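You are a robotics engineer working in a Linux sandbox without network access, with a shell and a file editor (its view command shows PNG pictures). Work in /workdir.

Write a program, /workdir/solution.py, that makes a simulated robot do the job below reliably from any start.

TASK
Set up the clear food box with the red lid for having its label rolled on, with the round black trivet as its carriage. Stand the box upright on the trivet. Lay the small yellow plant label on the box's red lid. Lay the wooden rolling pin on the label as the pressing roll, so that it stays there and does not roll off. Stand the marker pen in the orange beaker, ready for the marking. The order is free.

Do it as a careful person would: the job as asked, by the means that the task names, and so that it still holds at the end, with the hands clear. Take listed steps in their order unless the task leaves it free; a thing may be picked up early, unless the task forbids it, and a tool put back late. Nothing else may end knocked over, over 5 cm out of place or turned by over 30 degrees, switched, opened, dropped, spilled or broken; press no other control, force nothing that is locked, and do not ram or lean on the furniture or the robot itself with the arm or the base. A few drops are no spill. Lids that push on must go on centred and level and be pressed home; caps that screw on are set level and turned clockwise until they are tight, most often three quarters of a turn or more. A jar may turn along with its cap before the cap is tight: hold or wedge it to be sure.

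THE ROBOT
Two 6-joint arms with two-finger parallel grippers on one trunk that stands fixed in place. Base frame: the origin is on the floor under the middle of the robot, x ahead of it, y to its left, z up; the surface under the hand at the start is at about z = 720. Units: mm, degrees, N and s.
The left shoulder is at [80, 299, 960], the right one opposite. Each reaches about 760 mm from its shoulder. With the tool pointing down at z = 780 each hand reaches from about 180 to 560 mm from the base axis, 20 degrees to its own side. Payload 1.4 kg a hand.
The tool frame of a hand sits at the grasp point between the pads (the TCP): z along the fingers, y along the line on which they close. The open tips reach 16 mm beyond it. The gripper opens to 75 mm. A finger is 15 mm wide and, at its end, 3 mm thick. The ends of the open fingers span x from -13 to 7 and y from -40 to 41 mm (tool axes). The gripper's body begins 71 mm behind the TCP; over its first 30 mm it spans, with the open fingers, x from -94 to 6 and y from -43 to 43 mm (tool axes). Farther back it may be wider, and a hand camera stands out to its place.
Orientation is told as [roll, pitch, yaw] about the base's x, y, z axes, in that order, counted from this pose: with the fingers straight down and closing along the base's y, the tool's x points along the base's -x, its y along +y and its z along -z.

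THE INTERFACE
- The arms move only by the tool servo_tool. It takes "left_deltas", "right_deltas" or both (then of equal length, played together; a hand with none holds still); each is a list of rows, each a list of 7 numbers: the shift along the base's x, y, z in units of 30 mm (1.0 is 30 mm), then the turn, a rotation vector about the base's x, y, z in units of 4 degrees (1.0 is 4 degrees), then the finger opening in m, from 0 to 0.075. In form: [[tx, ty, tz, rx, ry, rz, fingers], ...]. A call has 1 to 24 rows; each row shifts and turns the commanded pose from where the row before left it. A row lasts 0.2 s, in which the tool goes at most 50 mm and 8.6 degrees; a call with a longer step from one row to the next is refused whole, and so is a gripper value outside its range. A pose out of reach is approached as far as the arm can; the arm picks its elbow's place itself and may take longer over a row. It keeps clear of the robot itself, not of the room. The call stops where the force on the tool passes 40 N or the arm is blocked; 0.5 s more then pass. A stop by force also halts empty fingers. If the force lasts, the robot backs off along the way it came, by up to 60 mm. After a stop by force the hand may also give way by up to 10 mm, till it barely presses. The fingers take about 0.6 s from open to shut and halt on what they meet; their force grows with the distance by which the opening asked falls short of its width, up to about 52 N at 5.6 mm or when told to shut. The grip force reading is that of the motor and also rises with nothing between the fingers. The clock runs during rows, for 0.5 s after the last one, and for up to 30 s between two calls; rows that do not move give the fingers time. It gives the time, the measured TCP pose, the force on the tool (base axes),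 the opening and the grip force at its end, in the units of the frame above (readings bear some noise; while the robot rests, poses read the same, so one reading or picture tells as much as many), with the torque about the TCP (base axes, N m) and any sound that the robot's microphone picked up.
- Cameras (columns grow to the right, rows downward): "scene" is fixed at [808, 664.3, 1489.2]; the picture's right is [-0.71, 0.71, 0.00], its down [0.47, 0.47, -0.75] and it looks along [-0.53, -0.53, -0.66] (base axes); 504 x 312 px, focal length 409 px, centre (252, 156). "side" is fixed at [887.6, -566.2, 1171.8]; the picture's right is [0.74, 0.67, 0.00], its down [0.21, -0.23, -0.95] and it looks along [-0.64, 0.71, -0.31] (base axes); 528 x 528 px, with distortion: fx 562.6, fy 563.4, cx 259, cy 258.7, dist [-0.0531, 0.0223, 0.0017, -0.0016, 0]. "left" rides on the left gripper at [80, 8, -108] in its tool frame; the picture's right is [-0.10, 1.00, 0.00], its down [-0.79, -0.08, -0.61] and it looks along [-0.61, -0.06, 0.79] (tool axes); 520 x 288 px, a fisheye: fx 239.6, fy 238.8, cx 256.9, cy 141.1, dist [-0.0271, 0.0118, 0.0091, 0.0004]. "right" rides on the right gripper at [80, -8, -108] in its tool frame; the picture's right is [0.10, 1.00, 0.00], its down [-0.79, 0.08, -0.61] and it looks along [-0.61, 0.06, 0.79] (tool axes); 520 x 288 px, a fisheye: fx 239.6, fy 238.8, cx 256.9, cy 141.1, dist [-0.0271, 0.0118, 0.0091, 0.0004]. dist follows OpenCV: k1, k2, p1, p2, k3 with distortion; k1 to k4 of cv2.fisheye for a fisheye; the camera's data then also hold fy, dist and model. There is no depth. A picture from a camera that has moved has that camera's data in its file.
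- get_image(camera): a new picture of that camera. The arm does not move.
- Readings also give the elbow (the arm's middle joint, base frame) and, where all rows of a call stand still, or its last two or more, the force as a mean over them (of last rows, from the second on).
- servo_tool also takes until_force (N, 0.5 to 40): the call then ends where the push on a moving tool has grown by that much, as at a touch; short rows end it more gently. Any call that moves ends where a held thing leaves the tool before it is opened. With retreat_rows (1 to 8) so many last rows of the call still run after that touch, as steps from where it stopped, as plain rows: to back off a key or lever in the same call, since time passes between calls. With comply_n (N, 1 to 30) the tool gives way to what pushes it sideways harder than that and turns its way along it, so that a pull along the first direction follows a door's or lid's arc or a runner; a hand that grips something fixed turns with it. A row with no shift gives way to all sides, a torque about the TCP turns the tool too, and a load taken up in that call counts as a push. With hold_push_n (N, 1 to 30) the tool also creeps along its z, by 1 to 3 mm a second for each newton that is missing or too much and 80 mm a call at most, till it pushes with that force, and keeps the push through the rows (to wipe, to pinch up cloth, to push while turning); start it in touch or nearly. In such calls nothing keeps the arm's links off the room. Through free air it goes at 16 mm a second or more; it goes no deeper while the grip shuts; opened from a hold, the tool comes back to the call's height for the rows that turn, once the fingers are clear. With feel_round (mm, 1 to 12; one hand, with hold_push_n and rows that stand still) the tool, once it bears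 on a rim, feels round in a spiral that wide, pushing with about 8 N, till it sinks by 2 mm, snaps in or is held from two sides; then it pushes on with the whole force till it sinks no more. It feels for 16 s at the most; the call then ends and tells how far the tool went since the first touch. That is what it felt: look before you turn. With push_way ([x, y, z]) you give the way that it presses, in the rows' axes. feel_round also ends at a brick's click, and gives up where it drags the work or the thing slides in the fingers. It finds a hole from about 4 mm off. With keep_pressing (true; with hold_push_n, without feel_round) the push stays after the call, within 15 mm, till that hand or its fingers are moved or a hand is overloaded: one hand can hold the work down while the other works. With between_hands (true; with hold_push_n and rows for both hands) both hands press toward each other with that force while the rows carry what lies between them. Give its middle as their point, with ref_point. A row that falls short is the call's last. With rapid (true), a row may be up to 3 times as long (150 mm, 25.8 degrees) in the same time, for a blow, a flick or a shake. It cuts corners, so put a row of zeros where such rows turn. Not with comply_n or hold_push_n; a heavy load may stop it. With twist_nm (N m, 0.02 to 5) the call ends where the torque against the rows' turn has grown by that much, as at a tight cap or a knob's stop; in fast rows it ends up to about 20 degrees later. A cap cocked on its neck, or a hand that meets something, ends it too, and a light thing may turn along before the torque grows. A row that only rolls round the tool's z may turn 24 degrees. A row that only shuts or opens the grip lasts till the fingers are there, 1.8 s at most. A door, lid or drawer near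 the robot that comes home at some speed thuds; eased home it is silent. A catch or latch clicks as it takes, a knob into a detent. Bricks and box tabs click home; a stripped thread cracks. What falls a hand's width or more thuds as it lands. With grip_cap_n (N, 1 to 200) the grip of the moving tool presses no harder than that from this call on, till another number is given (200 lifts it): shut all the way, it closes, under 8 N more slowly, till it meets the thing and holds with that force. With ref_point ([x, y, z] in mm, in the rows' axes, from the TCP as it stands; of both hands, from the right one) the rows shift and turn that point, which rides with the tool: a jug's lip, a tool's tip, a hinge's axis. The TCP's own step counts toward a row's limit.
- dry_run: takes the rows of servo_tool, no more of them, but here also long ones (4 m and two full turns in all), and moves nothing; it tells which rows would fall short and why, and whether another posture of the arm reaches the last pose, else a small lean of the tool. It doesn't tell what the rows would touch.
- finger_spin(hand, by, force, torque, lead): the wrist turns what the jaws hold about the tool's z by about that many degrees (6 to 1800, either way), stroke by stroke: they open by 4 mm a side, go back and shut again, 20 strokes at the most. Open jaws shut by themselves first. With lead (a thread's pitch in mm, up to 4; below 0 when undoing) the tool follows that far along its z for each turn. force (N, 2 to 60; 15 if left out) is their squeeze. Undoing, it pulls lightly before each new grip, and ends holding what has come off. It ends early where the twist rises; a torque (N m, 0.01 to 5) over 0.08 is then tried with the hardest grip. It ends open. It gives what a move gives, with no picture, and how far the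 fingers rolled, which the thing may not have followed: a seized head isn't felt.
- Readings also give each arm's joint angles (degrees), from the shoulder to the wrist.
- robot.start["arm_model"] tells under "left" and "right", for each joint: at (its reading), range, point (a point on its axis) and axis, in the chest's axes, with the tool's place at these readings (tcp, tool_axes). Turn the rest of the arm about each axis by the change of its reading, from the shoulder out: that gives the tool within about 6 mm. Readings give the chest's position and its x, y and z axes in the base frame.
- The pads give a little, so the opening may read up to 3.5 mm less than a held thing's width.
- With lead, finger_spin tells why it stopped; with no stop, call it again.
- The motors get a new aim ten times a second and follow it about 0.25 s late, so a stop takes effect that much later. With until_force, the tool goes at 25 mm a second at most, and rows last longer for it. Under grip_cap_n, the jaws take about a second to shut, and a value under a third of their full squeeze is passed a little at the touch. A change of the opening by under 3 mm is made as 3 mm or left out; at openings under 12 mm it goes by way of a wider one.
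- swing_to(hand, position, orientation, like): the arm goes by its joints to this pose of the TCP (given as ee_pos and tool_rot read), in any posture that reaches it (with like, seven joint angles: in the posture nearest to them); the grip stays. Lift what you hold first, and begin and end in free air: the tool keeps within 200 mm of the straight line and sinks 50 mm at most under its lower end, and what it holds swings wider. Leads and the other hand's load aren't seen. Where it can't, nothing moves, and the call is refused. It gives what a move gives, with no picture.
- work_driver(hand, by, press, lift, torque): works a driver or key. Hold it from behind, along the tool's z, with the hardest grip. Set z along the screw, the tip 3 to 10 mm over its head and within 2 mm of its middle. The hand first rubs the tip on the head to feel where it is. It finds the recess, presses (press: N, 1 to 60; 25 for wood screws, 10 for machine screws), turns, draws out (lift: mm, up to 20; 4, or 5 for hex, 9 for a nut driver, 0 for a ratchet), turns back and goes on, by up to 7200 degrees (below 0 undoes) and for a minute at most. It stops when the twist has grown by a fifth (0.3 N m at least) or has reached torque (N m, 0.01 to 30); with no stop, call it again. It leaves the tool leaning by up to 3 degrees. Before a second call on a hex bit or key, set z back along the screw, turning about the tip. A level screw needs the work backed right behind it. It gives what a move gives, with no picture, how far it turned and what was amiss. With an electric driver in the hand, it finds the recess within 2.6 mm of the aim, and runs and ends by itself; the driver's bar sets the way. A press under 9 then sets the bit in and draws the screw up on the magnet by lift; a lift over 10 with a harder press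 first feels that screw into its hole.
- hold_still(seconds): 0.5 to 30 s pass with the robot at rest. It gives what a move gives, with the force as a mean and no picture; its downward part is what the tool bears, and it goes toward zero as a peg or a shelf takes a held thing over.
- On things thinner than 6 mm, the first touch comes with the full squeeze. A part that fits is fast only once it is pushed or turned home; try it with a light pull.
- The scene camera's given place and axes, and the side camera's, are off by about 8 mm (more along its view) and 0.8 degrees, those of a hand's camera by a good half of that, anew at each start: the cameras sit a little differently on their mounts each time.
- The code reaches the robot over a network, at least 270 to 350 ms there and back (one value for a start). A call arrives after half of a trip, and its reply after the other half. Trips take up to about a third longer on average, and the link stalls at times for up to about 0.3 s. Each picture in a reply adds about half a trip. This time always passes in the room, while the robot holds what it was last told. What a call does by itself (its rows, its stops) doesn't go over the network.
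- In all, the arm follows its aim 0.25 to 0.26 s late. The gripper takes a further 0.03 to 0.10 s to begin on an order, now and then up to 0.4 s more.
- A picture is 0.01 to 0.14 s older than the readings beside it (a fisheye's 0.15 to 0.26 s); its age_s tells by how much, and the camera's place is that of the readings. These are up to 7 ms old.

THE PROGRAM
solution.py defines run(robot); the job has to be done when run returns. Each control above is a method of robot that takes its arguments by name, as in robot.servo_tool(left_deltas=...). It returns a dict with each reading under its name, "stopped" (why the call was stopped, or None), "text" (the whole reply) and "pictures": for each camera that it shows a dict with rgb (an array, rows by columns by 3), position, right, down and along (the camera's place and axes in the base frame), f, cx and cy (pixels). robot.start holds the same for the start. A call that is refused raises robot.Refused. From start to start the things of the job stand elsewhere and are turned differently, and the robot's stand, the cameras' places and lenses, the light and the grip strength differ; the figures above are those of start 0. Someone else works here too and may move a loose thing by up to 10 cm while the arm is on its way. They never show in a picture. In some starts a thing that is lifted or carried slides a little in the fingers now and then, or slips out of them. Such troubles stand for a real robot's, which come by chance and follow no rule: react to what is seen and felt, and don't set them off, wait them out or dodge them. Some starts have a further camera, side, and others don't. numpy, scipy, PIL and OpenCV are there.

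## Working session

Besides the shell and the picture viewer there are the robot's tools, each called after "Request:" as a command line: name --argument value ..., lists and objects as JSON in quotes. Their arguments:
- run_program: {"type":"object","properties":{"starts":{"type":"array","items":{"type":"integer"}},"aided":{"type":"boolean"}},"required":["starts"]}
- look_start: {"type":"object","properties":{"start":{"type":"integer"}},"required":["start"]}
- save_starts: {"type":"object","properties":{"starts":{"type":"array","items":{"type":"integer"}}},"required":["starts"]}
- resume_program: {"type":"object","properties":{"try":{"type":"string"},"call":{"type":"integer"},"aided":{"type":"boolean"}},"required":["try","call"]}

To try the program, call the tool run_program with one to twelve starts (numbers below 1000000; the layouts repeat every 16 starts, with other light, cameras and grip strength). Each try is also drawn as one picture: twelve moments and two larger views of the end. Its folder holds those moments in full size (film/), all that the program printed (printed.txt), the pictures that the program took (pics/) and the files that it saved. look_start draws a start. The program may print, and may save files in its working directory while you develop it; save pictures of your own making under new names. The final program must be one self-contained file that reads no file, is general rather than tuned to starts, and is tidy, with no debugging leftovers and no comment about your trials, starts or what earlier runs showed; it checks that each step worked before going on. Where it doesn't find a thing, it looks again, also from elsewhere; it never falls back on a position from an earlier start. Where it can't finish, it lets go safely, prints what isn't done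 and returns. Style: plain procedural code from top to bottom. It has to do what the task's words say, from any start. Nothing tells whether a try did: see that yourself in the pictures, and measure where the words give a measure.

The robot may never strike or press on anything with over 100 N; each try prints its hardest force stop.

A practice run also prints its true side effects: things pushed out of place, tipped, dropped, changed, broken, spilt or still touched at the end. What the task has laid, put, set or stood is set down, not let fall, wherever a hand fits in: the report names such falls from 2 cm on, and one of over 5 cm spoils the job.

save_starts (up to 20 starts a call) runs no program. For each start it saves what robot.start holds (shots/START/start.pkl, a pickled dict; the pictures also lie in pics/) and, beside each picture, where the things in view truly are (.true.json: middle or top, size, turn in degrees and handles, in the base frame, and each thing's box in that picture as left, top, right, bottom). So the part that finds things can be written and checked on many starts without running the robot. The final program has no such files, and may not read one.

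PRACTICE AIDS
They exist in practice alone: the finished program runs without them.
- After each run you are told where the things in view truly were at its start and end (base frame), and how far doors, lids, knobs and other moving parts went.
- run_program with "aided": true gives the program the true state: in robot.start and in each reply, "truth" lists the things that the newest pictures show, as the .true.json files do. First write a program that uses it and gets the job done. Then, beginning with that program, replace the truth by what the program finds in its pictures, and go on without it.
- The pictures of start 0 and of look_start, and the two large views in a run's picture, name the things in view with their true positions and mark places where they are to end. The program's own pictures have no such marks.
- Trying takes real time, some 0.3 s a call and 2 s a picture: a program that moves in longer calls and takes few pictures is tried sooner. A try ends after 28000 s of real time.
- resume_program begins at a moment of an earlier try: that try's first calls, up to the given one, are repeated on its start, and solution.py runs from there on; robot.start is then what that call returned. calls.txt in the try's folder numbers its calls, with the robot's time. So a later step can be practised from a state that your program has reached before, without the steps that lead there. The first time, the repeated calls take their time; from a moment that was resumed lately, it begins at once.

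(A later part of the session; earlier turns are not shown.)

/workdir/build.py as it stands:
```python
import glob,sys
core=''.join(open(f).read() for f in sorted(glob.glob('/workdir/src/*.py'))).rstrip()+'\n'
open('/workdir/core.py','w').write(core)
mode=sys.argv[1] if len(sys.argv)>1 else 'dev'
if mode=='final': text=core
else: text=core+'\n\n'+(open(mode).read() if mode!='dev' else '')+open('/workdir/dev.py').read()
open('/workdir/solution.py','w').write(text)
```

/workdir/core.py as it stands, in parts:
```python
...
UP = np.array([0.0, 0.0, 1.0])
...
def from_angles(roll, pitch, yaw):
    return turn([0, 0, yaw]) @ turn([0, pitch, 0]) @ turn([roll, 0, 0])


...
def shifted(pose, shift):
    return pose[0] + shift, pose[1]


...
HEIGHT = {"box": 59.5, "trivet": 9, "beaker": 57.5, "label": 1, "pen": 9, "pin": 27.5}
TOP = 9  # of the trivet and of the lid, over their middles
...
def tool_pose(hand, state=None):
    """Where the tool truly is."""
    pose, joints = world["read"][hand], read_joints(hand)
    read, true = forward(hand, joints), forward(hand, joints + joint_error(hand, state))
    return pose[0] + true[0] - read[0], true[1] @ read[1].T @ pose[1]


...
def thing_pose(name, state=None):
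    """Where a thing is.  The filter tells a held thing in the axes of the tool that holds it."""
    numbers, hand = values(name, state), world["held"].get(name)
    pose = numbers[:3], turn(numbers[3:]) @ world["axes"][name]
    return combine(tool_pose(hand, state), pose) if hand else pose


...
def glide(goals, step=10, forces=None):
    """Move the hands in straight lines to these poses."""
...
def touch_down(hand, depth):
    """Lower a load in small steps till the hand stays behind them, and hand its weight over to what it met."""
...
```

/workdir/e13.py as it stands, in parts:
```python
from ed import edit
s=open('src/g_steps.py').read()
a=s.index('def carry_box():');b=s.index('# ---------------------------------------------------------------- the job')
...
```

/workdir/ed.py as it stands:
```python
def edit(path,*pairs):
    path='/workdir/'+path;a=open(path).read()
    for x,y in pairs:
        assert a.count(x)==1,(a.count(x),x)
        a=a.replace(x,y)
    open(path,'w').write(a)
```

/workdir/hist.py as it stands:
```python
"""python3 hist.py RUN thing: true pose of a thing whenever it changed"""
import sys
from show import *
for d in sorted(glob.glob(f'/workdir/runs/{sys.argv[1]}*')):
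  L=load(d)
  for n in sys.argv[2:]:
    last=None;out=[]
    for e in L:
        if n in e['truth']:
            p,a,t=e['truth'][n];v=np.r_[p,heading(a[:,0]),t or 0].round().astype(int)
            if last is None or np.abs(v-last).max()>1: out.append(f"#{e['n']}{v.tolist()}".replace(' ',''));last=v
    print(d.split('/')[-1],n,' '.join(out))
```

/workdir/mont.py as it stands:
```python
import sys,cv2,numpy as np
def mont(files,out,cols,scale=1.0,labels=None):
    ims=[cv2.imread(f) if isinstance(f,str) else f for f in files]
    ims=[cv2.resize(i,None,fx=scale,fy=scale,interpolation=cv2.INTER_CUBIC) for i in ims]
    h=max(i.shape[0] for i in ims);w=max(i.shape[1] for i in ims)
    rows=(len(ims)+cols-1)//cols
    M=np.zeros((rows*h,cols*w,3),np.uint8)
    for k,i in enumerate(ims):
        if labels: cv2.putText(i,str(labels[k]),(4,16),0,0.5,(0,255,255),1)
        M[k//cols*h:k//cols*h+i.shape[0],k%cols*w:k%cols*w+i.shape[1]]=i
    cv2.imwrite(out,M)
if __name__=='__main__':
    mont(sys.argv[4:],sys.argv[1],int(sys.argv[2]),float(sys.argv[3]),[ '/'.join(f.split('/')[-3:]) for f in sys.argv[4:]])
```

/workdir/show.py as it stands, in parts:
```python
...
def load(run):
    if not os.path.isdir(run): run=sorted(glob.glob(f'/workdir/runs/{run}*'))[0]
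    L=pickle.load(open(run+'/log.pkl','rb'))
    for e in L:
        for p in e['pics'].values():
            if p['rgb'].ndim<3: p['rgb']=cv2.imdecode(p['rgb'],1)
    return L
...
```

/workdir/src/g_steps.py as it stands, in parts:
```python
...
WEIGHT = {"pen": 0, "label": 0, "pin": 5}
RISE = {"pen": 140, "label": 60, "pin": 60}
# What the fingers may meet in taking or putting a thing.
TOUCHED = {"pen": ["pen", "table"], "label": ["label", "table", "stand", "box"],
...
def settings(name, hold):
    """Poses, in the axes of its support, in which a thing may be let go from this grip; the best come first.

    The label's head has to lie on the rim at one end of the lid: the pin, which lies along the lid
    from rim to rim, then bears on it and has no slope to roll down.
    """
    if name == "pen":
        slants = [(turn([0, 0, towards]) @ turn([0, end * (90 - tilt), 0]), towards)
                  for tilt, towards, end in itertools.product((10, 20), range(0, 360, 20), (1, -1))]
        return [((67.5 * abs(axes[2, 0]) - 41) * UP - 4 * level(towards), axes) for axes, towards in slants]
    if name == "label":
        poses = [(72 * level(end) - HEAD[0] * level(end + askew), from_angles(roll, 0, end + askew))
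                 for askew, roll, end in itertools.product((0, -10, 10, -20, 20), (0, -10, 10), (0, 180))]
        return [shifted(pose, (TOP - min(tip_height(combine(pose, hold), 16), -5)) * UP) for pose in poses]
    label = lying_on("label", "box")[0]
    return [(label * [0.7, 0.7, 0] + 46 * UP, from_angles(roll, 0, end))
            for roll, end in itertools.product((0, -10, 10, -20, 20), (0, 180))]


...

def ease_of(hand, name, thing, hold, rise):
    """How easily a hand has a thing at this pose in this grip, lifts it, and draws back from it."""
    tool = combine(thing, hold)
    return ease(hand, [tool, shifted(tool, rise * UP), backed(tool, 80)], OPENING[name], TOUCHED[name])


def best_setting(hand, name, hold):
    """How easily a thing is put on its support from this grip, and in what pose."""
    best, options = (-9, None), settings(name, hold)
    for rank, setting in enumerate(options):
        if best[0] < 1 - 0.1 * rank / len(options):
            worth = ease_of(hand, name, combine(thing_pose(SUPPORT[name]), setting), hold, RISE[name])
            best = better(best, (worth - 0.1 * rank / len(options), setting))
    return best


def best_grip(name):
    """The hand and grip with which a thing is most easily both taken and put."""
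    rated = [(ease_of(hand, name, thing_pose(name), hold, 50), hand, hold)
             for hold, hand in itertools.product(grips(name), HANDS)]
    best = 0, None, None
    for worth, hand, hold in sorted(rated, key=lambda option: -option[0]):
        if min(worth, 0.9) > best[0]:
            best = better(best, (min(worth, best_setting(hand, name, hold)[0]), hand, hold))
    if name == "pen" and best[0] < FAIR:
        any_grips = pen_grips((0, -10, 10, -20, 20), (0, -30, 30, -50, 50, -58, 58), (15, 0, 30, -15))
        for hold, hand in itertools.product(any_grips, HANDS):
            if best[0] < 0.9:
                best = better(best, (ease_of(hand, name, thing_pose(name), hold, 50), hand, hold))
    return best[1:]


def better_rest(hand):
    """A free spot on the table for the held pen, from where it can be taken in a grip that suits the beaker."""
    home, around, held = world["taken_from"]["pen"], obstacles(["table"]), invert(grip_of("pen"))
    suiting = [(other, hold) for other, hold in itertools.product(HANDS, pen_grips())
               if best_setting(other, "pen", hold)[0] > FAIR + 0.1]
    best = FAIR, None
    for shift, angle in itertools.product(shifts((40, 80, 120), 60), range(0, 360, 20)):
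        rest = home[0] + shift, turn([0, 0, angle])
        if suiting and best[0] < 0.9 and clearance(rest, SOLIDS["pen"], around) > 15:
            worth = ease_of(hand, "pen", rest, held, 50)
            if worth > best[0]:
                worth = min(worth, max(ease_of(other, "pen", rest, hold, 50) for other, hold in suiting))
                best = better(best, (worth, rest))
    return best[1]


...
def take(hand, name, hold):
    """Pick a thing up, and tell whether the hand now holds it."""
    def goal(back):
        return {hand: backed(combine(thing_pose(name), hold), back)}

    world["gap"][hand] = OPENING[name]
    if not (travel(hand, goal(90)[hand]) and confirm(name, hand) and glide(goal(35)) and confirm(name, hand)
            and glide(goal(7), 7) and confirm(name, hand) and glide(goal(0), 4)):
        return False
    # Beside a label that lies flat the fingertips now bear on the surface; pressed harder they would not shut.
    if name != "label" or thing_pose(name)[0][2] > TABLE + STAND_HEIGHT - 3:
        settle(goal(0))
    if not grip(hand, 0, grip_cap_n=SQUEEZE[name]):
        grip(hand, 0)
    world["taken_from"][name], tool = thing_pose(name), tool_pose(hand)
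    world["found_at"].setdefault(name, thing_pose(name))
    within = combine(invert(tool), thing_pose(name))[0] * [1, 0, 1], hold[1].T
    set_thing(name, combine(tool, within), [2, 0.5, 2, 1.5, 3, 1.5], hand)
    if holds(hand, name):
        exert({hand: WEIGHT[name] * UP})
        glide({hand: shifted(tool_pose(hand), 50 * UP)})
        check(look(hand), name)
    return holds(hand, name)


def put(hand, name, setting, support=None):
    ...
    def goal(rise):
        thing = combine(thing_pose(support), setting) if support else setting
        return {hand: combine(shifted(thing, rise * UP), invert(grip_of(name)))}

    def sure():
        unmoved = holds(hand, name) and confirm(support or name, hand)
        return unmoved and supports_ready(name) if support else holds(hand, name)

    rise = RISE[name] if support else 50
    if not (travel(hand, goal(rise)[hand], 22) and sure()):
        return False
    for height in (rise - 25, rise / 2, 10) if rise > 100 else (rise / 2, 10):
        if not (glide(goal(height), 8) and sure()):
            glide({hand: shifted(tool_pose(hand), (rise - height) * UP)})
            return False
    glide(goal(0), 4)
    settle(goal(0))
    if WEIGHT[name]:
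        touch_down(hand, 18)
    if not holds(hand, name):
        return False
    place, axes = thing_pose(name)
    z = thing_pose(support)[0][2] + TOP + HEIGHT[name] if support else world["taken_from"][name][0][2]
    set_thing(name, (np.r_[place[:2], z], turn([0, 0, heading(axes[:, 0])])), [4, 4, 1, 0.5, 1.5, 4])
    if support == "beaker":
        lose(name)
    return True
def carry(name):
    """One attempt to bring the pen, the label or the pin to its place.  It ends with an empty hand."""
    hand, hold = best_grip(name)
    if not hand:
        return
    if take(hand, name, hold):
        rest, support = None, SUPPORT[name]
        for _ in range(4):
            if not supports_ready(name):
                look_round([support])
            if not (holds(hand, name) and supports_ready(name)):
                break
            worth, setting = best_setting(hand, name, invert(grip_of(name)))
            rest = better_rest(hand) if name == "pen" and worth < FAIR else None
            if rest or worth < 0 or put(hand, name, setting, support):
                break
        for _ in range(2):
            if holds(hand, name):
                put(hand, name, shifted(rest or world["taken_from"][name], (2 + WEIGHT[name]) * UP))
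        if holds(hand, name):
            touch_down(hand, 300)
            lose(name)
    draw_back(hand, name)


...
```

```bash
cd /workdir && grep -n "" runs/034_start56/dev.txt | sed -n '/best_grip \[.pin/,$p' | cut -c1-260 | head -70; echo; grep -n "" runs/034_start53/dev.txt | sed -n '/best_grip \[.pin/,$p' | cut -c1-260 | head -80
```

```text
112:  >> best_grip ['pin'] 0s right
113:#229 t=312 travel<take<g<carry  24 r [339.9  14.1 854.7] F[-1.7 -3.7  0.3] gap 74.1 g0  
114:#230 t=313 travel<take<g<carry  1 r [339.9  14.2 854.8] F[-1.6 -4.2  0.3] gap 74.1 g0  
115:#236 look 2s box:0.82[12,-12,0] trivet:0.84[12,-11,-1] beaker:0.69[19,-13,-1] label:0.82[12,-12,0] pin:0.73[13,-8,0]
116:#237 t=320 glide<take<g<carry  11 r [339.   22.8 791.5] F[ 0.5 -0.5  0.9] gap 74.1 g0  
117:#243 look 2s box:0.84[11,-12,0] trivet:0.82[11,-12,-1] beaker:0.65[18,-14,-1] label:0.88[11,-13,0] pin:0.68[12,-8,0]
118:#244 t=327 glide<take<g<carry  8 r [342.6  21.  759.1] F[-0.3  1.   2.3] gap 74.1 g0  
119:#250 look 2s box:0.84[11,-13,0] trivet:0.76[11,-13,-1] beaker:0.70[18,-14,-1] label:0.90[11,-13,0] pin:0.68[12,-8,0]
120:#251 t=332 glide<take<g<carry  4 r [347.1  22.3 751.3] F[-3.5 -2.9  2.1] gap 74.1 g0  
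121:#252 t=334 glide<settle<take<g  4 r [345.   21.3 749.7] F[ 2.3  2.9 -1. ] gap 74.1 g0  
122:#253 t=335 glide<settle<take<g  3 r [340.6  19.  751.1] F[ 3.1  3.6 -2. ] gap 74.1 g0  
123:#254 t=337 glide<settle<take<g  3 r [343.   21.7 755.1] F[ 0.2 -0.3 -2.2] gap 74.1 g0  
124:#255 t=339 grip<take<g<carry {'grip_cap_n': 60} 6 r [343.3  22.2 755.9] F[ 0.1 -0.6 -0.4] gap 55.9 g50  
125:#256 t=341 exert<take<g<carry  8 r [344.8  23.4 757.5] F[ 5.3  7.  -5.5] gap 55.9 g50  
126:#257 t=344 glide<take<g<carry  9 r [345.2  22.4 805.5] F[ 1.1  1.  -7.7] gap 55.9 g50  
127:#263 look 2s box:0.78[11,-13,0] trivet:0.81[11,-13,-1] beaker:0.66[18,-14,-1] label:0.85[11,-13,0] pin*:0.54[11,-13,1]
128:  >> take ['right', 'pin'] 8s True
129:  >> best_setting ['right', 'pin'] 0s 0.94
130:#264 t=352 travel<put<g<carry  18 r [388.2  28.6 869.8] F[-0.1  0.9  0.2] gap 0.0 g39 STOP stopped in row 8 (right hand): the held thing left the tool; the commanded pose is now the measured one 
131:  >> put ['right', 'pin', 'box'] 0s False
132:#265 t=354 exert<holds<carry<g  8 r [388.2  28.6 869.9] F[-0.1  0.2 -0.2] gap 0.0 g38  
133:      text: ['heard: thud']
134:#266 t=357 grip<draw_back<draw_back<carry  6 r [388.2  28.5 869.9] F[-1.1 -1.2 -0.6] gap 59.7 g0  
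135:#267 t=359 grip<draw_back<draw_back<carry  6 r [388.4  28.4 869.9] F[-0.9 -0.6 -0.3] gap 73.7 g0  
136:#268 t=363 glide<draw_back<draw_back<carry  13 r [370.7  24.8 924.3] F[ 0.7 -0.1 -2.7] gap 73.7 g0  
137:  >> carry ['pin'] 8s None
138:#269 t=368 travel<park<look_round  24 r [ 339.4 -321.2  992.4] F[2.  0.8 0.8] gap 73.7 g0  
139:#275 look 1s box:0.82[9,-13,0] trivet:0.82[9,-13,-1] beaker:0.71[18,-15,-1] label:0.84[8,-14,0]
140:     check pin 17s same LOST
141:#276 t=393 travel<park<look_round  12 l [368.4 170.7 984.2] F[-3.4  2.2 -1.3] gap 16.0 g0  
142:#277 t=396 travel<park<look_round  13 r [ 374.2 -147.7  997.4] F[-2.7 -2.5 -2.8] gap 73.7 g0  
143:#283 look 1s box:0.83[10,-13,0] trivet:0.84[9,-13,-1] beaker:0.67[18,-15,-1] label:0.89[8,-14,0]
144:     check pin 17s same LOST
145:#284 t=421 travel<park<look_round  16 l [363.5 439.3 986.3] F[3.1 0.6 1. ] gap 16.0 g0  
146:#285 t=425 travel<park<look_round  16 r [ 385.9 -424.   991.8] F[1.2 0.4 0.6] gap 73.7 g0  
147:#291 look 1s box:0.86[10,-14,0] trivet:0.84[9,-13,-1] beaker:0.67[18,-16,-1] label:0.89[9,-15,0]
148:     check pin 15s same LOST
149:#292 t=448 travel<park<look_round  17 l [244.1 246.7 993.7] F[ 0.1  0.9 -0.2] gap 16.0 g0  
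150:#293 t=452 travel<park<look_round  16 r [ 256.  -236.4  988.6] F[4.6 0.4 2. ] gap 73.7 g0  
151:#299 look 1s box:0.79[10,-14,0] trivet:0.79[10,-13,-1] beaker:0.59[19,-16,-1] label:0.96[9,-15,0]
152:     check pin 19s same LOST
153:#300 t=479 travel<park<look_round  12 l [321.7 340.2 984.4] F[ 2.3 -0.8  0.4] gap 16.0 g0  
154:#301 t=483 travel<park<look_round  12 r [ 340.9 -325.6  992.5] F[2.1 0.5 1.4] gap 73.7 g0  
155:cpu 145.85283249 MB 343

115:  >> best_grip ['pin'] 0s right
116:#230 t=340 travel<take<g<carry  19 r [352.8 -64.3 838.7] F[-1.8 -2.8  0. ] gap 74.1 g0  
117:#236 look 2s box:0.80[-3,0,0] trivet:0.90[-2,0,-1] beaker:0.83[1,1,-1] label:0.86[-2,-2,0] pin:0.66[-3,1,0]
118:#237 t=348 glide<take<g<carry  10 r [347.2 -62.4 783.6] F[ 0.4 -1.4  1.5] gap 74.1 g0  
119:#243 look 2s box:0.78[-4,0,0] trivet:0.89[-2,-1,-1] beaker:0.85[1,0,-1] label:0.94[-2,-2,0] pin:0.66[-3,1,0]
120:#244 t=355 glide<take<g<carry  8 r [346.1 -60.7 752.3] F[-0.6 -1.6  1.6] gap 74.1 g0  
121:#250 look 2s box:0.78[-4,0,0] trivet:0.85[-2,-1,-1] beaker:0.86[1,0,-1] label:0.80[-3,-2,0] pin:0.67[-3,1,0]
122:#251 t=361 glide<take<g<carry  4 r [346.7 -60.8 746.7] F[ 0.7 -0.7  0.5] gap 74.1 g0  
123:#252 t=363 glide<settle<take<g  2 r [343.2 -64.7 745.8] F[ 2.5  3.  -0.7] gap 74.1 g0  
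124:#253 t=364 glide<settle<take<g  3 r [346.4 -59.6 747.2] F[-0.7 -1.5 -0.7] gap 74.1 g0  
125:#254 t=366 glide<settle<take<g  3 r [342.9 -63.1 745.9] F[ 2.1  1.9 -1.7] gap 74.1 g0  
126:#255 t=368 grip<take<g<carry {'grip_cap_n': 60} 6 r [345.1 -63.1 746.2] F[ 1.   1.4 -0.5] gap 55.0 g53  
127:#256 t=370 exert<take<g<carry  8 r [344.1 -63.4 747.3] F[ 1.6  1.1 -3.7] gap 55.0 g53  
128:#257 t=373 glide<take<g<carry  9 r [344.3 -62.8 796.1] F[-0.2  0.  -7.3] gap 55.0 g54  
129:#263 look 2s box:0.81[-4,0,0] trivet:0.85[-2,-1,-1] beaker:0.85[1,0,-1] label:0.87[-3,-2,0] pin*:0.59[-3,0,1]
130:  >> take ['right', 'pin'] 8s True
131:  >> best_setting ['right', 'pin'] 0s 0.9772162150400624
132:#264 t=383 travel<put<g<carry  18 r [499.9 -93.8 906.8] F[-6.1 -2.2 -6.6] gap 55.0 g53  
133:#270 look 2s box:0.82[-3,-1,0] trivet:0.81[-2,-1,-1] beaker:0.84[1,0,-1] label:0.85[-2,-2,0] pin*:0.46[-3,0,1]
134:#271 t=391 glide<put<g<carry  8 r [ 503.4 -100.7  874.2] F[-1.3 -0.5 -3.4] gap 55.0 g53  
135:#277 look 2s box:0.86[-3,-1,0] trivet:0.77[-2,-1,-1] beaker:0.84[1,0,-1] label:0.78[-2,-2,0] pin*:0.44[-3,0,0]
136:#278 t=398 glide<put<g<carry  5 r [ 500.5 -101.1  844.7] F[-0.2 -0.7 -2.4] gap 55.0 g53  
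137:#284 look 2s box:0.90[-3,-1,0] trivet:0.78[-3,-1,-1] beaker:0.83[1,0,-1] label:0.45[-2,-2,0] pin*:0.46[-3,0,1]
138:#285 t=405 glide<put<g<carry  3 r [501.4 -99.6 841.9] F[ 2.6  0.8 -3.3] gap 55.0 g54  
139:#286 t=406 glide<settle<put<g  3 r [ 499.4 -102.4  836.3] F[-3.4 -2.  -5.6] gap 55.0 g53  
140:      text: ['heard: pop']
141:#287 t=408 glide<settle<put<g  4 r [ 498.5 -102.8  838.9] F[ 0.6  1.8 -6.5] gap 55.0 g54  
142:      text: ['heard: snap']
143:#288 t=409 glide<settle<put<g  3 r [502.4 -99.9 843.1] F[ 4.8  3.2 -6.1] gap 55.0 g53  
144:#289 t=411 glide<touch_down<put<g  3 r [502.3 -99.6 839.3] F[ 1.6  1.6 -5.8] gap 55.0 g53  
145:#290 t=412 glide<touch_down<put<g  3 r [ 502.8 -101.1  837. ] F[ 5.   3.6 -4. ] gap 55.0 g52  
146:#291 t=414 glide<touch_down<put<g  3 r [ 502.4 -100.4  836.4] F[ 5.4  2.6 -0.8] gap 55.0 g53  
147:#292 t=415 glide<touch_down<put<g  3 r [ 503.7 -101.   836.2] F[ 4.9  2.7 -1.3] gap 55.0 g53  
148:#293 t=418 glide<touch_down<put<g  8 r [ 502.1 -100.4  835.8] F[-2.7 -1.1 -1.5] gap 55.0 g54  
149:  >> put ['right', 'pin', 'box'] 7s True
150:  >> release pin rel [ -2. -26.  38.] tilt 13 box [504. -80. 797.]
151:#295 t=420 grip<draw_back<draw_back<carry  6 r [ 501.9 -100.9  835.9] F[-0.2  0.3 -1.4] gap 60.1 g0  
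152:#296 t=422 grip<draw_back<draw_back<carry  6 r [ 503.  -100.4  837.5] F[-1.6 -0.9 -1.6] gap 74.1 g0  
153:#297 t=426 glide<draw_back<draw_back<carry  13 r [491.8 -99.7 895.5] F[ 2.9  2.2 -1.3] gap 74.1 g0  
154:  >> carry ['pin'] 15s None
155:#298 t=431 travel<park<look_round  22 r [ 341.5 -338.8  991.9] F[ 2.4 -0.2  1.8] gap 74.1 g0  
156:#304 look 2s box:0.88[-3,0,0] trivet:0.83[-2,-1,-1] beaker:0.84[1,0,-1] label:0.45[-1,-1,0] pin:0.56[-1,0,1]
157:     check pin 22s same [-1,0,1]
158:cpu 100.90538317 MB 313
```

```bash
cd /workdir && ls runs | tr '\n' ' '; echo; cat runs/034_start56/printed.txt; ls runs/034_start56; python3 hist.py 034 pin | cut -c1-700
```

```text
002_start0 003_start2 003_start5 003_start8 006_start2 007_start2 007_start8 008_start8 009_start11 009_start2 010_start11 010_start2 011_start11 011_start2 012_start11 012_start2 012_start5 013_start11 013_start2 014_start11 014_start2 015_start11 015_start2 016_start0 016_start4 017_start0 017_start4 017_start8 017_start9 018_start11 018_start12 018_start13 018_start2 018_start5 018_start9 019_start0 020_start9 021_start1 021_start13 021_start4 021_start9 022_start4 023_start4 024_start16 024_start19 024_start22 024_start23 024_start24 024_start26 024_start30 024_start31 025_start27 025_start33 025_start35 025_start39 025_start40 025_start42 025_start45 025_start47 026_start47 027_start47 028_start47 029_start56 029_start57 029_start58 029_start59 029_start60 029_start61 029_start62 029_start63 029_start64 029_start65 029_start66 029_start67 030_start56 031_start56 032_start0 032_start56 032_start6 032_start9 033_start0 033_start12 033_start6 033_start9 034_start53 034_start55 034_start56 034_start59 034_start61 034_start62 034_start63 034_start65 r3_2 r3_5 r3_8 
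Not done: the rolling pin does not lie on the label
calls.txt
dev.txt
film
film.png
log.pkl
mov.pkl
pics
printed.txt
solution.py
034_start53 pin #8[350,-70,748,-90,0] #263[346,-69,797,-90,2] #270[499,-98,905,-88,12] #277[502,-105,873,-88,12] #284[500,-107,843,-88,12] #304[499,-106,834,-88,18]
034_start55 pin #8[378,22,748,-97,0] #264[375,20,792,-97,1] #271[529,-89,901,-91,17] #278[527,-93,876,-92,18] #285[526,-93,850,-92,17] #304[537,-96,835,-92,1]
034_start56 pin #8[350,14,748,-90,0] #263[351,16,796,-90,0] #275[184,19,73,-94,54]
034_start59 pin #8[333,-100,748,-90,0] #334[336,-100,796,-90,1] #341[477,-133,903,-92,8] #348[479,-136,871,-93,9] #355[478,-137,854,-93,9] #377[478,-136,835,-92,18]
034_start61 pin #8[381,75,748,92,0] #338[380,73,797,92,0] #345[602,-4,908,108,20] #352[604,-8,878,108,20] #359[602,-10,852,107,20] #379[607,-12,835,107,18]
034_start62 pin #8[317,-49,748,-90,0] #281[315,-50,798,-90,1] #288[452,6,904,-89,20] #295[455,6,873,-89,20] #302[454,3,848,-89,20] #324[451,1,835,-89,18]
034_start63 pin #8[385,48,748,-94,0] #266[382,43,794,-94,1] #273[550,-21,907,-88,11] #280[549,-23,875,-88,11] #287[546,-25,853,-89,10] #309[547,-28,835,-89,18]
034_start65 pin #8[387,-118,748,88,0] #282[364,-118,748,90,52] #327[367,-117,798,90,52] #336[550,-52,901,-74,34] #343[551,-56,874,-74,34] #350[549,-57,848,-74,34] #370[543,-59,834,-74,36]
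```

```bash
cd /workdir && grep -B1 -H "heard" runs/0{21,24,25,29,32,33,34}*/dev.txt | cut -c1-230
```

```text
runs/034_start53/dev.txt-#286 t=406 glide<settle<put<g  3 r [ 499.4 -102.4  836.3] F[-3.4 -2.  -5.6] gap 55.0 g53  
runs/034_start53/dev.txt:      text: ['heard: pop']
runs/034_start53/dev.txt-#287 t=408 glide<settle<put<g  4 r [ 498.5 -102.8  838.9] F[ 0.6  1.8 -6.5] gap 55.0 g54  
runs/034_start53/dev.txt:      text: ['heard: snap']
--
runs/034_start56/dev.txt-#265 t=354 exert<holds<carry<g  8 r [388.2  28.6 869.9] F[-0.1  0.2 -0.2] gap 0.0 g38  
runs/034_start56/dev.txt:      text: ['heard: thud']
```

```bash
cd /workdir && cat show.py; python3 - <<'E'
import pickle
M=pickle.load(open('runs/034_start53/mov.pkl','rb'))
for m in M:
    if 284<m['n']<296:
        r=m['r'];print(m['n'],r['clock'],r['right_ee_pos'],r['right_tool_rot'],r['right_ft_force'],r['right_ft_torque'],[l for l in r['text'].split('\n') if 'heard' in l])
E
ls runs/034_start53/pics | tail -30
```

```text
"""python3 show.py run n:cam,... (n or cam may be *) [scale] [cols]: model edges over the logged pictures"""
import sys,os,pickle,types,glob
os.environ['OMP_NUM_THREADS']='1';os.environ['OPENBLAS_NUM_THREADS']='1'
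import core
from core import *
from mont import mont
np.set_printoptions(precision=1,suppress=True,linewidth=200)
def load(run):
    if not os.path.isdir(run): run=sorted(glob.glob(f'/workdir/runs/{run}*'))[0]
    L=pickle.load(open(run+'/log.pkl','rb'))
    for e in L:
        for p in e['pics'].values():
            if p['rgb'].ndim<3: p['rgb']=cv2.imdecode(p['rgb'],1)
    return L
def restore(e,which):
    world.clear();world.update(copy.deepcopy(e[which]));world['detail']={}
    world['robot']=types.SimpleNamespace(get_image=lambda camera:{'pictures':{camera:e['pics'][camera]}})
def view_of(e,cam):
    v={"camera":cam,"picture":e['pics'][cam],"maps":material_maps(e['pics'][cam]['rgb'])};v['clear']=clear_pixels(v);v['shares']=e['shares'][cam];return v
def draw(e,cam,scale=2,gain=True):
    v=view_of(e,cam);rgb=v['picture']['rgb'][...,::-1]
    if gain: rgb=(255*(rgb/255.)**0.7).astype(np.uint8)
    img=cv2.resize(rgb,None,fx=scale,fy=scale,interpolation=cv2.INTER_CUBIC)
    names=sorted(set(world['axes'])-world['lost'])+['fingers']*(cam in HANDS)
    if names:
        px,nr,mat,own,shown,_=edge_model(v,names,world['state'],False)
        off,cl=nearest_edges(v,px,nr,mat,2)
        for p,s,o,c in zip(px,shown,off,cl):
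            if np.abs(p).max()<3000:
                col=(255,128,0) if not s else (0,255,0) if c>.5 and abs(o)<1.3 else (0,255,255) if c>.15 and abs(o)<1.3 else (255,0,255)
                cv2.circle(img,tuple(np.round(((p+.5)*scale-.5)*16).astype(int).tolist()),20,col,-1,cv2.LINE_AA,4)
    return img[int(216*scale):] if cam=='side' else img
if __name__=='__main__':
    L=load(sys.argv[1]);sel=[x.split(':') for x in sys.argv[2].split(',')];scale=float(sys.argv[3]);ims=[];lab=[]
    for e in L:
        for cam in e['pics']:
            if any(n in('*',str(e['n'])) and c in('*',cam) for n,c in sel):
                restore(e,'after');ims.append(draw(e,cam,scale));lab.append(f"#{e['n']} {cam} "+' '.join(f'{k[:3]}:{x[0]:.1f}/{x[1]:.1f}' for k,x in e['shares'][cam].items()))
    mont(ims,'/workdir/v/show.png',int(sys.argv[4]),1,lab)
285 404.6 [501.4, -99.6, 841.9] [-11.5, 0.8, 91.3] [2.6, 0.8, -3.3] [0.0, 0.05, 0.07] []
286 406.1 [499.4, -102.4, 836.3] [-11.5, 1.1, 91.6] [-3.4, -2.0, -5.6] [-0.04, -0.09, 0.01] ['heard: pop']
287 407.7 [498.5, -102.8, 838.9] [-11.1, 1.1, 91.6] [0.6, 1.8, -6.5] [-0.05, -0.06, 0.05] ['heard: snap']
288 409.2 [502.4, -99.9, 843.1] [-12.1, 0.2, 91.3] [4.8, 3.2, -6.1] [0.0, -0.03, 0.04] []
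289 410.6 [502.3, -99.6, 839.3] [-12.3, 0.1, 91.4] [1.6, 1.6, -5.8] [0.02, -0.03, 0.0] []
290 412.1 [502.8, -101.1, 837.0] [-12.4, 0.1, 91.3] [5.0, 3.6, -4.0] [-0.1, 0.04, -0.02] []
291 413.6 [502.4, -100.4, 836.4] [-12.4, 0.2, 91.3] [5.4, 2.6, -0.8] [-0.14, 0.11, -0.04] []
292 415.0 [503.7, -101.0, 836.2] [-12.9, 0.4, 91.3] [4.9, 2.7, -1.3] [-0.08, 0.05, -0.02] []
293 417.5 [502.1, -100.4, 835.8] [-12.4, 0.2, 91.4] [-2.7, -1.1, -1.5] [-0.17, -0.07, -0.07] []
295 420.2 [501.9, -100.9, 835.9] [-12.3, 0.2, 91.3] [0.9, -0.5, -1.7] [-0.05, -0.04, -0.02] []
298_scene.json
298_scene.png
299_side.json
299_side.png
301_right.json
301_right.png
302_right.json
302_right.png
303_left.json
303_left.png
304_left.json
304_left.png
305_scene.json
305_scene.png
306_side.json
306_side.png
316_right.json
316_right.png
322_left.json
322_left.png
323_left.json
323_left.png
324_right.json
324_right.png
325_right.json
325_right.png
326_scene.json
326_scene.png
327_side.json
327_side.png
```

```bash
cd /workdir && cat ed.py && python3 - <<'E'
from ed import edit
edit('src/g_steps.py',
('''RISE = {"pen": 140, "label": 60, "pin": 60}
''','''# The heights at which the hand stops to look as it lowers a thing; it is carried no higher than it has to be.
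STAGES = {"pen": (140, 115, 70, 10), "label": (45, 25, 10), "pin": (12, 0)}
LIFT = 40
'''),
('''    return [(label * [0.7, 0.7, 0] + 46 * UP, from_angles(roll, 0, end))''','''    return [(label * [0.7, 0.7, 0] + (TOP + HEIGHT["pin"] + 15) * UP, from_angles(roll, 0, end))'''),
('''def ease_of(hand, name, thing, hold, rise):''','''def ease_of(hand, name, thing, hold, rise=LIFT):'''),
('''setting), hold, RISE[name])''','''setting), hold, STAGES[name][0])'''),
('''    rated = [(ease_of(hand, name, thing_pose(name), hold, 50), hand, hold)''','''    rated = [(ease_of(hand, name, thing_pose(name), hold), hand, hold)'''),
('''(ease_of(hand, name, thing_pose(name), hold, 50), hand, hold))''','''(ease_of(hand, name, thing_pose(name), hold), hand, hold))'''),
('''ease_of(hand, "pen", rest, held, 50)''','''ease_of(hand, "pen", rest, held)'''),
('''ease_of(other, "pen", rest, hold, 50)''','''ease_of(other, "pen", rest, hold)'''),
('''        glide({hand: shifted(tool_pose(hand), 50 * UP)})
        check''','''        glide({hand: shifted(tool_pose(hand), LIFT * UP)})
        check'''),
('''    rise = RISE[name] if support else 50
''','''    rise, *lower = STAGES[name] if support else (LIFT, 20, 10)
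'''),
('''    for height in (rise - 25, rise / 2, 10) if rise > 100 else (rise / 2, 10):
''','''    for height in lower:
'''),
('''        touch_down(hand, 18)''','''        touch_down(hand, 34)'''),
('''(2 + WEIGHT[name]) * UP))''','''(2 + 2 * WEIGHT[name]) * UP))'''),
)
E
grep -n "RISE" src/*.py t_*.py | head; python3 build.py dev
```

```text
def edit(path,*pairs):
    path='/workdir/'+path;a=open(path).read()
    for x,y in pairs:
        assert a.count(x)==1,(a.count(x),x)
        a=a.replace(x,y)
    open(path,'w').write(a)
```

Request:
run_program --starts '[56,53,68,69,70,71,72,73]' --aided true

```text
start 56: the program ran to its end; ended at 434 s after 314 calls; force stops 0; side effects: none; picture: runs/035_start56/film.png
truly, at the start (base frame, mm): food box middle [490.0, -176.0, 750.0], turned -90.0 degrees; trivet middle [500.0, 4.0, 729.0], turned -90.0 degrees; plant label middle [600.0, 164.0, 813.0], turned -90.0 degrees; lid middle [490.0, -176.0, 779.0], turned -90.0 degrees; rolling pin middle [350.0, 14.0, 748.0], turned -90.0 degrees; marker pen middle [455.0, 304.0, 729.0], turned -116.0 degrees; orange beaker middle [638.0, 279.0, 778.0], turned 176.0 degrees; measuring jug middle [700.0, -337.0, 792.0], turned -110.0 degrees; hand scoop middle [715.0, -171.0, 741.0], turned -4.0 degrees; tumbler middle [600.0, 164.0, 766.0], turned -90.0 degrees; kitchen scale tare button middle [714.0, -41.0, 739.0], slid to -0.0 (shut 0.0, open 2.0)
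truly, at the end (base frame, mm): food box middle [501.0, 5.0, 768.0], turned -87.0 degrees; trivet middle [500.0, 4.0, 729.0], turned -90.0 degrees; plant label middle [504.0, -31.0, 806.0], turned -177.0 degrees; lid middle [501.0, 5.0, 797.0], turned -87.0 degrees; rolling pin middle [501.0, -21.0, 835.0], turned -87.0 degrees; marker pen middle [645.0, 271.0, 789.0], turned -42.0 degrees; orange beaker middle [638.0, 279.0, 778.0], turned 176.0 degrees; tumbler middle [600.0, 164.0, 766.0], turned -90.0 degrees; measuring jug middle [700.0, -337.0, 792.0], turned -110.0 degrees
truly, parts that move: kitchen scale tare button slides from 0 (shut) to 2 (open) mm: -0 at the start, -0 to -0 on the way, -0 at the end
Done.

start 53: the program ran to its end; ended at 430 s after 301 calls; force stops 0; side effects: none; picture: runs/035_start53/film.png
truly, at the start (base frame, mm): food box middle [490.0, -260.0, 750.0], turned -90.0 degrees; trivet middle [500.0, -80.0, 729.0], turned -90.0 degrees; plant label middle [600.0, 80.0, 813.0], turned -90.0 degrees; lid middle [490.0, -260.0, 779.0], turned -90.0 degrees; rolling pin middle [350.0, -70.0, 748.0], turned -90.0 degrees; marker pen middle [453.0, 126.0, 729.0], turned -123.0 degrees; orange beaker middle [575.0, 210.0, 778.0], turned -23.0 degrees; tumbler middle [600.0, 80.0, 766.0], turned -90.0 degrees
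truly, at the end (base frame, mm): food box middle [502.0, -81.0, 768.0], turned -87.0 degrees; trivet middle [500.0, -80.0, 729.0], turned -90.0 degrees; plant label middle [495.0, -117.0, 806.0], turned -169.0 degrees; lid middle [502.0, -81.0, 797.0], turned -87.0 degrees; rolling pin middle [497.0, -112.0, 835.0], turned -87.0 degrees; marker pen middle [587.0, 214.0, 789.0], turned 31.0 degrees; orange beaker middle [576.0, 211.0, 778.0], turned -23.0 degrees; measuring jug middle [700.0, -420.0, 792.0], turned -110.0 degrees; tumbler middle [600.0, 80.0, 766.0], turned -90.0 degrees
truly, parts that move: kitchen scale tare button slides from 0 (shut) to 2 (open) mm: -0 at the start, -0 to -0 on the way, -0 at the end
Done.

start 68: the program ran to its end; ended at 399 s after 295 calls; force stops 0; side effects: none; picture: runs/035_start68/film.png
truly, at the start (base frame, mm): food box middle [490.0, -207.0, 750.0], turned -90.0 degrees; trivet middle [500.0, -27.0, 729.0], turned -90.0 degrees; plant label middle [600.0, 133.0, 813.0], turned -90.0 degrees; lid middle [490.0, -207.0, 779.0], turned -90.0 degrees; rolling pin middle [350.0, -17.0, 748.0], turned -90.0 degrees; marker pen middle [439.0, 241.0, 729.0], turned 105.0 degrees; orange beaker middle [508.0, 392.0, 778.0], turned -123.0 degrees; tumbler middle [600.0, 133.0, 766.0], turned -90.0 degrees
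truly, at the end (base frame, mm): food box middle [503.0, -27.0, 768.0], turned -88.0 degrees; trivet middle [500.0, -27.0, 729.0], turned -90.0 degrees; plant label middle [499.0, -62.0, 806.0], turned -177.0 degrees; lid middle [503.0, -27.0, 797.0], turned -88.0 degrees; rolling pin middle [497.0, -58.0, 835.0], turned -88.0 degrees; marker pen middle [513.0, 407.0, 790.0], turned -120.0 degrees; orange beaker middle [508.0, 392.0, 778.0], turned -123.0 degrees; tumbler middle [600.0, 133.0, 766.0], turned -90.0 degrees; measuring jug middle [700.0, -367.0, 792.0], turned -110.0 degrees
truly, parts that move: kitchen scale tare button slides from 0 (shut) to 2 (open) mm: -0 at the start, -0 to -0 on the way, -0 at the end
Done.

start 69: the program ran to its end; ended at 580 s after 399 calls; force stops 0; side effects: none; picture: runs/035_start69/film.png
truly, at the start (base frame, mm): food box middle [490.0, -260.0, 750.0], turned -90.0 degrees; trivet middle [500.0, -80.0, 729.0], turned -90.0 degrees; plant label middle [600.0, 80.0, 813.0], turned -90.0 degrees; lid middle [490.0, -260.0, 779.0], turned -90.0 degrees; rolling pin middle [350.0, -70.0, 748.0], turned -90.0 degrees; marker pen middle [453.0, 126.0, 729.0], turned -123.0 degrees; orange beaker middle [575.0, 210.0, 778.0], turned -23.0 degrees; tumbler middle [600.0, 80.0, 766.0], turned -90.0 degrees
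truly, at the end (base frame, mm): food box middle [499.0, -81.0, 768.0], turned -90.0 degrees; trivet middle [500.0, -80.0, 729.0], turned -90.0 degrees; plant label middle [494.0, -113.0, 806.0], turned -170.0 degrees; lid middle [499.0, -81.0, 797.0], turned -90.0 degrees; rolling pin middle [492.0, -104.0, 834.0], turned -90.0 degrees; marker pen middle [581.0, 202.0, 789.0], turned -46.0 degrees; orange beaker middle [575.0, 210.0, 778.0], turned -23.0 degrees; measuring jug middle [700.0, -420.0, 792.0], turned -110.0 degrees; tumbler middle [600.0, 80.0, 766.0], turned -90.0 degrees
truly, parts that move: kitchen scale tare button slides from 0 (shut) to 2 (open) mm: -0 at the start, -0 to -0 on the way, -0 at the end
Done.

start 70: the program ran to its end; ended at 606 s after 410 calls; force stops 0; side effects: none; picture: runs/035_start70/film.png
truly, at the start (base frame, mm): food box middle [440.0, -150.0, 750.0], turned -90.0 degrees; trivet middle [450.0, 30.0, 729.0], turned -90.0 degrees; plant label middle [550.0, 190.0, 813.0], turned -90.0 degrees; lid middle [440.0, -150.0, 779.0], turned -90.0 degrees; rolling pin middle [291.0, 47.0, 748.0], turned -87.0 degrees; marker pen middle [398.0, 256.0, 729.0], turned 51.0 degrees; orange beaker middle [413.0, 402.0, 778.0], turned 139.0 degrees; measuring jug middle [650.0, -310.0, 792.0], turned -110.0 degrees; hand scoop middle [665.0, -145.0, 741.0], turned -4.0 degrees; tumbler middle [550.0, 190.0, 766.0], turned -90.0 degrees; kitchen scale tare button middle [664.0, -15.0, 739.0], slid to -0.0 (shut 0.0, open 2.0)
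truly, at the end (base frame, mm): food box middle [453.0, 30.0, 768.0], turned -89.0 degrees; trivet middle [450.0, 30.0, 729.0], turned -90.0 degrees; plant label middle [452.0, -7.0, 806.0], turned -178.0 degrees; lid middle [453.0, 30.0, 797.0], turned -89.0 degrees; rolling pin middle [450.0, 1.0, 835.0], turned -89.0 degrees; marker pen middle [425.0, 414.0, 790.0], turned -142.0 degrees; orange beaker middle [413.0, 402.0, 778.0], turned 139.0 degrees; tumbler middle [550.0, 190.0, 766.0], turned -90.0 degrees; measuring jug middle [650.0, -310.0, 792.0], turned -110.0 degrees; blue canister cap middle [759.0, 365.0, 907.0], turned -87.0 degrees
truly, parts that move: kitchen scale tare button slides from 0 (shut) to 2 (open) mm: -0 at the start, -0 to -0 on the way, -0 at the end
Done.

start 71: the program ran to its end; ended at 427 s after 301 calls; force stops 0; side effects: none; picture: runs/035_start71/film.png
truly, at the start (base frame, mm): food box middle [530.0, -240.0, 750.0], turned -90.0 degrees; trivet middle [540.0, -60.0, 729.0], turned -90.0 degrees; plant label middle [640.0, 100.0, 813.0], turned -90.0 degrees; lid middle [530.0, -240.0, 779.0], turned -90.0 degrees; rolling pin middle [378.0, 22.0, 748.0], turned -97.0 degrees; marker pen middle [476.0, 182.0, 729.0], turned 71.0 degrees; orange beaker middle [635.0, 212.0, 778.0], turned 114.0 degrees
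truly, at the end (base frame, mm): food box middle [539.0, -66.0, 768.0], turned -88.0 degrees; trivet middle [540.0, -60.0, 729.0], turned -90.0 degrees; plant label middle [527.0, -105.0, 806.0], turned -158.0 degrees; lid middle [539.0, -66.0, 797.0], turned -88.0 degrees; rolling pin middle [525.0, -93.0, 835.0], turned -89.0 degrees; marker pen middle [647.0, 219.0, 789.0], turned 38.0 degrees; orange beaker middle [636.0, 212.0, 778.0], turned 114.0 degrees; tumbler middle [640.0, 100.0, 766.0], turned -90.0 degrees
truly, parts that move: kitchen scale tare button slides from 0 (shut) to 2 (open) mm: -0 at the start, -0 to -0 on the way, -0 at the end
Done.

start 72: the program ran to its end; ended at 467 s after 299 calls; force stops 0; side effects: none; picture: runs/035_start72/film.png
truly, at the start (base frame, mm): food box middle [490.0, -176.0, 750.0], turned -90.0 degrees; trivet middle [500.0, 4.0, 729.0], turned -90.0 degrees; plant label middle [600.0, 164.0, 813.0], turned -90.0 degrees; lid middle [490.0, -176.0, 779.0], turned -90.0 degrees; rolling pin middle [350.0, 14.0, 748.0], turned -90.0 degrees; marker pen middle [455.0, 304.0, 729.0], turned -116.0 degrees; orange beaker middle [638.0, 279.0, 778.0], turned 176.0 degrees; measuring jug middle [700.0, -337.0, 792.0], turned -110.0 degrees; hand scoop middle [715.0, -171.0, 741.0], turned -4.0 degrees; tumbler middle [600.0, 164.0, 766.0], turned -90.0 degrees; kitchen scale tare button middle [714.0, -41.0, 739.0], slid to -0.0 (shut 0.0, open 2.0)
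truly, at the end (base frame, mm): food box middle [504.0, 7.0, 768.0], turned -87.0 degrees; trivet middle [500.0, 4.0, 729.0], turned -90.0 degrees; plant label middle [506.0, -29.0, 806.0], turned -177.0 degrees; lid middle [504.0, 7.0, 797.0], turned -87.0 degrees; rolling pin middle [509.0, -22.0, 835.0], turned -87.0 degrees; marker pen middle [650.0, 270.0, 790.0], turned 141.0 degrees; orange beaker middle [639.0, 278.0, 778.0], turned 176.0 degrees; measuring jug middle [700.0, -337.0, 792.0], turned -110.0 degrees; tumbler middle [600.0, 164.0, 766.0], turned -90.0 degrees
truly, parts that move: kitchen scale tare button slides from 0 (shut) to 2 (open) mm: -0 at the start, -0 to -0 on the way, -0 at the end
Done.

start 73: the program ran to its end; ended at 413 s after 292 calls; force stops 0; side effects: none; picture: runs/035_start73/film.png
truly, at the start (base frame, mm): food box middle [440.0, -147.0, 750.0], turned -90.0 degrees; trivet middle [453.0, 48.0, 729.0], turned 1.0 degrees; plant label middle [550.0, 193.0, 813.0], turned -90.0 degrees; lid middle [440.0, -147.0, 779.0], turned -90.0 degrees; rolling pin middle [294.0, 59.0, 748.0], turned 89.0 degrees; marker pen middle [431.0, 263.0, 729.0], turned 82.0 degrees; orange beaker middle [457.0, 422.0, 778.0], turned 93.0 degrees; measuring jug middle [650.0, -307.0, 792.0], turned -110.0 degrees; hand scoop middle [665.0, -142.0, 741.0], turned -4.0 degrees; tumbler middle [550.0, 193.0, 766.0], turned -90.0 degrees; kitchen scale tare button middle [664.0, -12.0, 739.0], slid to -0.0 (shut 0.0, open 2.0)
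truly, at the end (base frame, mm): food box middle [459.0, 50.0, 768.0], turned -88.0 degrees; trivet middle [453.0, 48.0, 729.0], turned 1.0 degrees; plant label middle [458.0, 12.0, 806.0], turned -177.0 degrees; lid middle [459.0, 50.0, 797.0], turned -88.0 degrees; rolling pin middle [461.0, 22.0, 835.0], turned 92.0 degrees; marker pen middle [469.0, 435.0, 790.0], turned -137.0 degrees; orange beaker middle [457.0, 422.0, 778.0], turned 93.0 degrees; tumbler middle [550.0, 193.0, 766.0], turned -90.0 degrees; measuring jug middle [650.0, -307.0, 792.0], turned -110.0 degrees; blue canister cap middle [759.0, 368.0, 907.0], turned -87.0 degrees; hand scoop middle [665.0, -142.0, 741.0], turned -4.0 degrees
truly, parts that move: kitchen scale tare button slides from 0 (shut) to 2 (open) mm: -0 at the start, -0 to -0 on the way, -0 at the end
Done.
```

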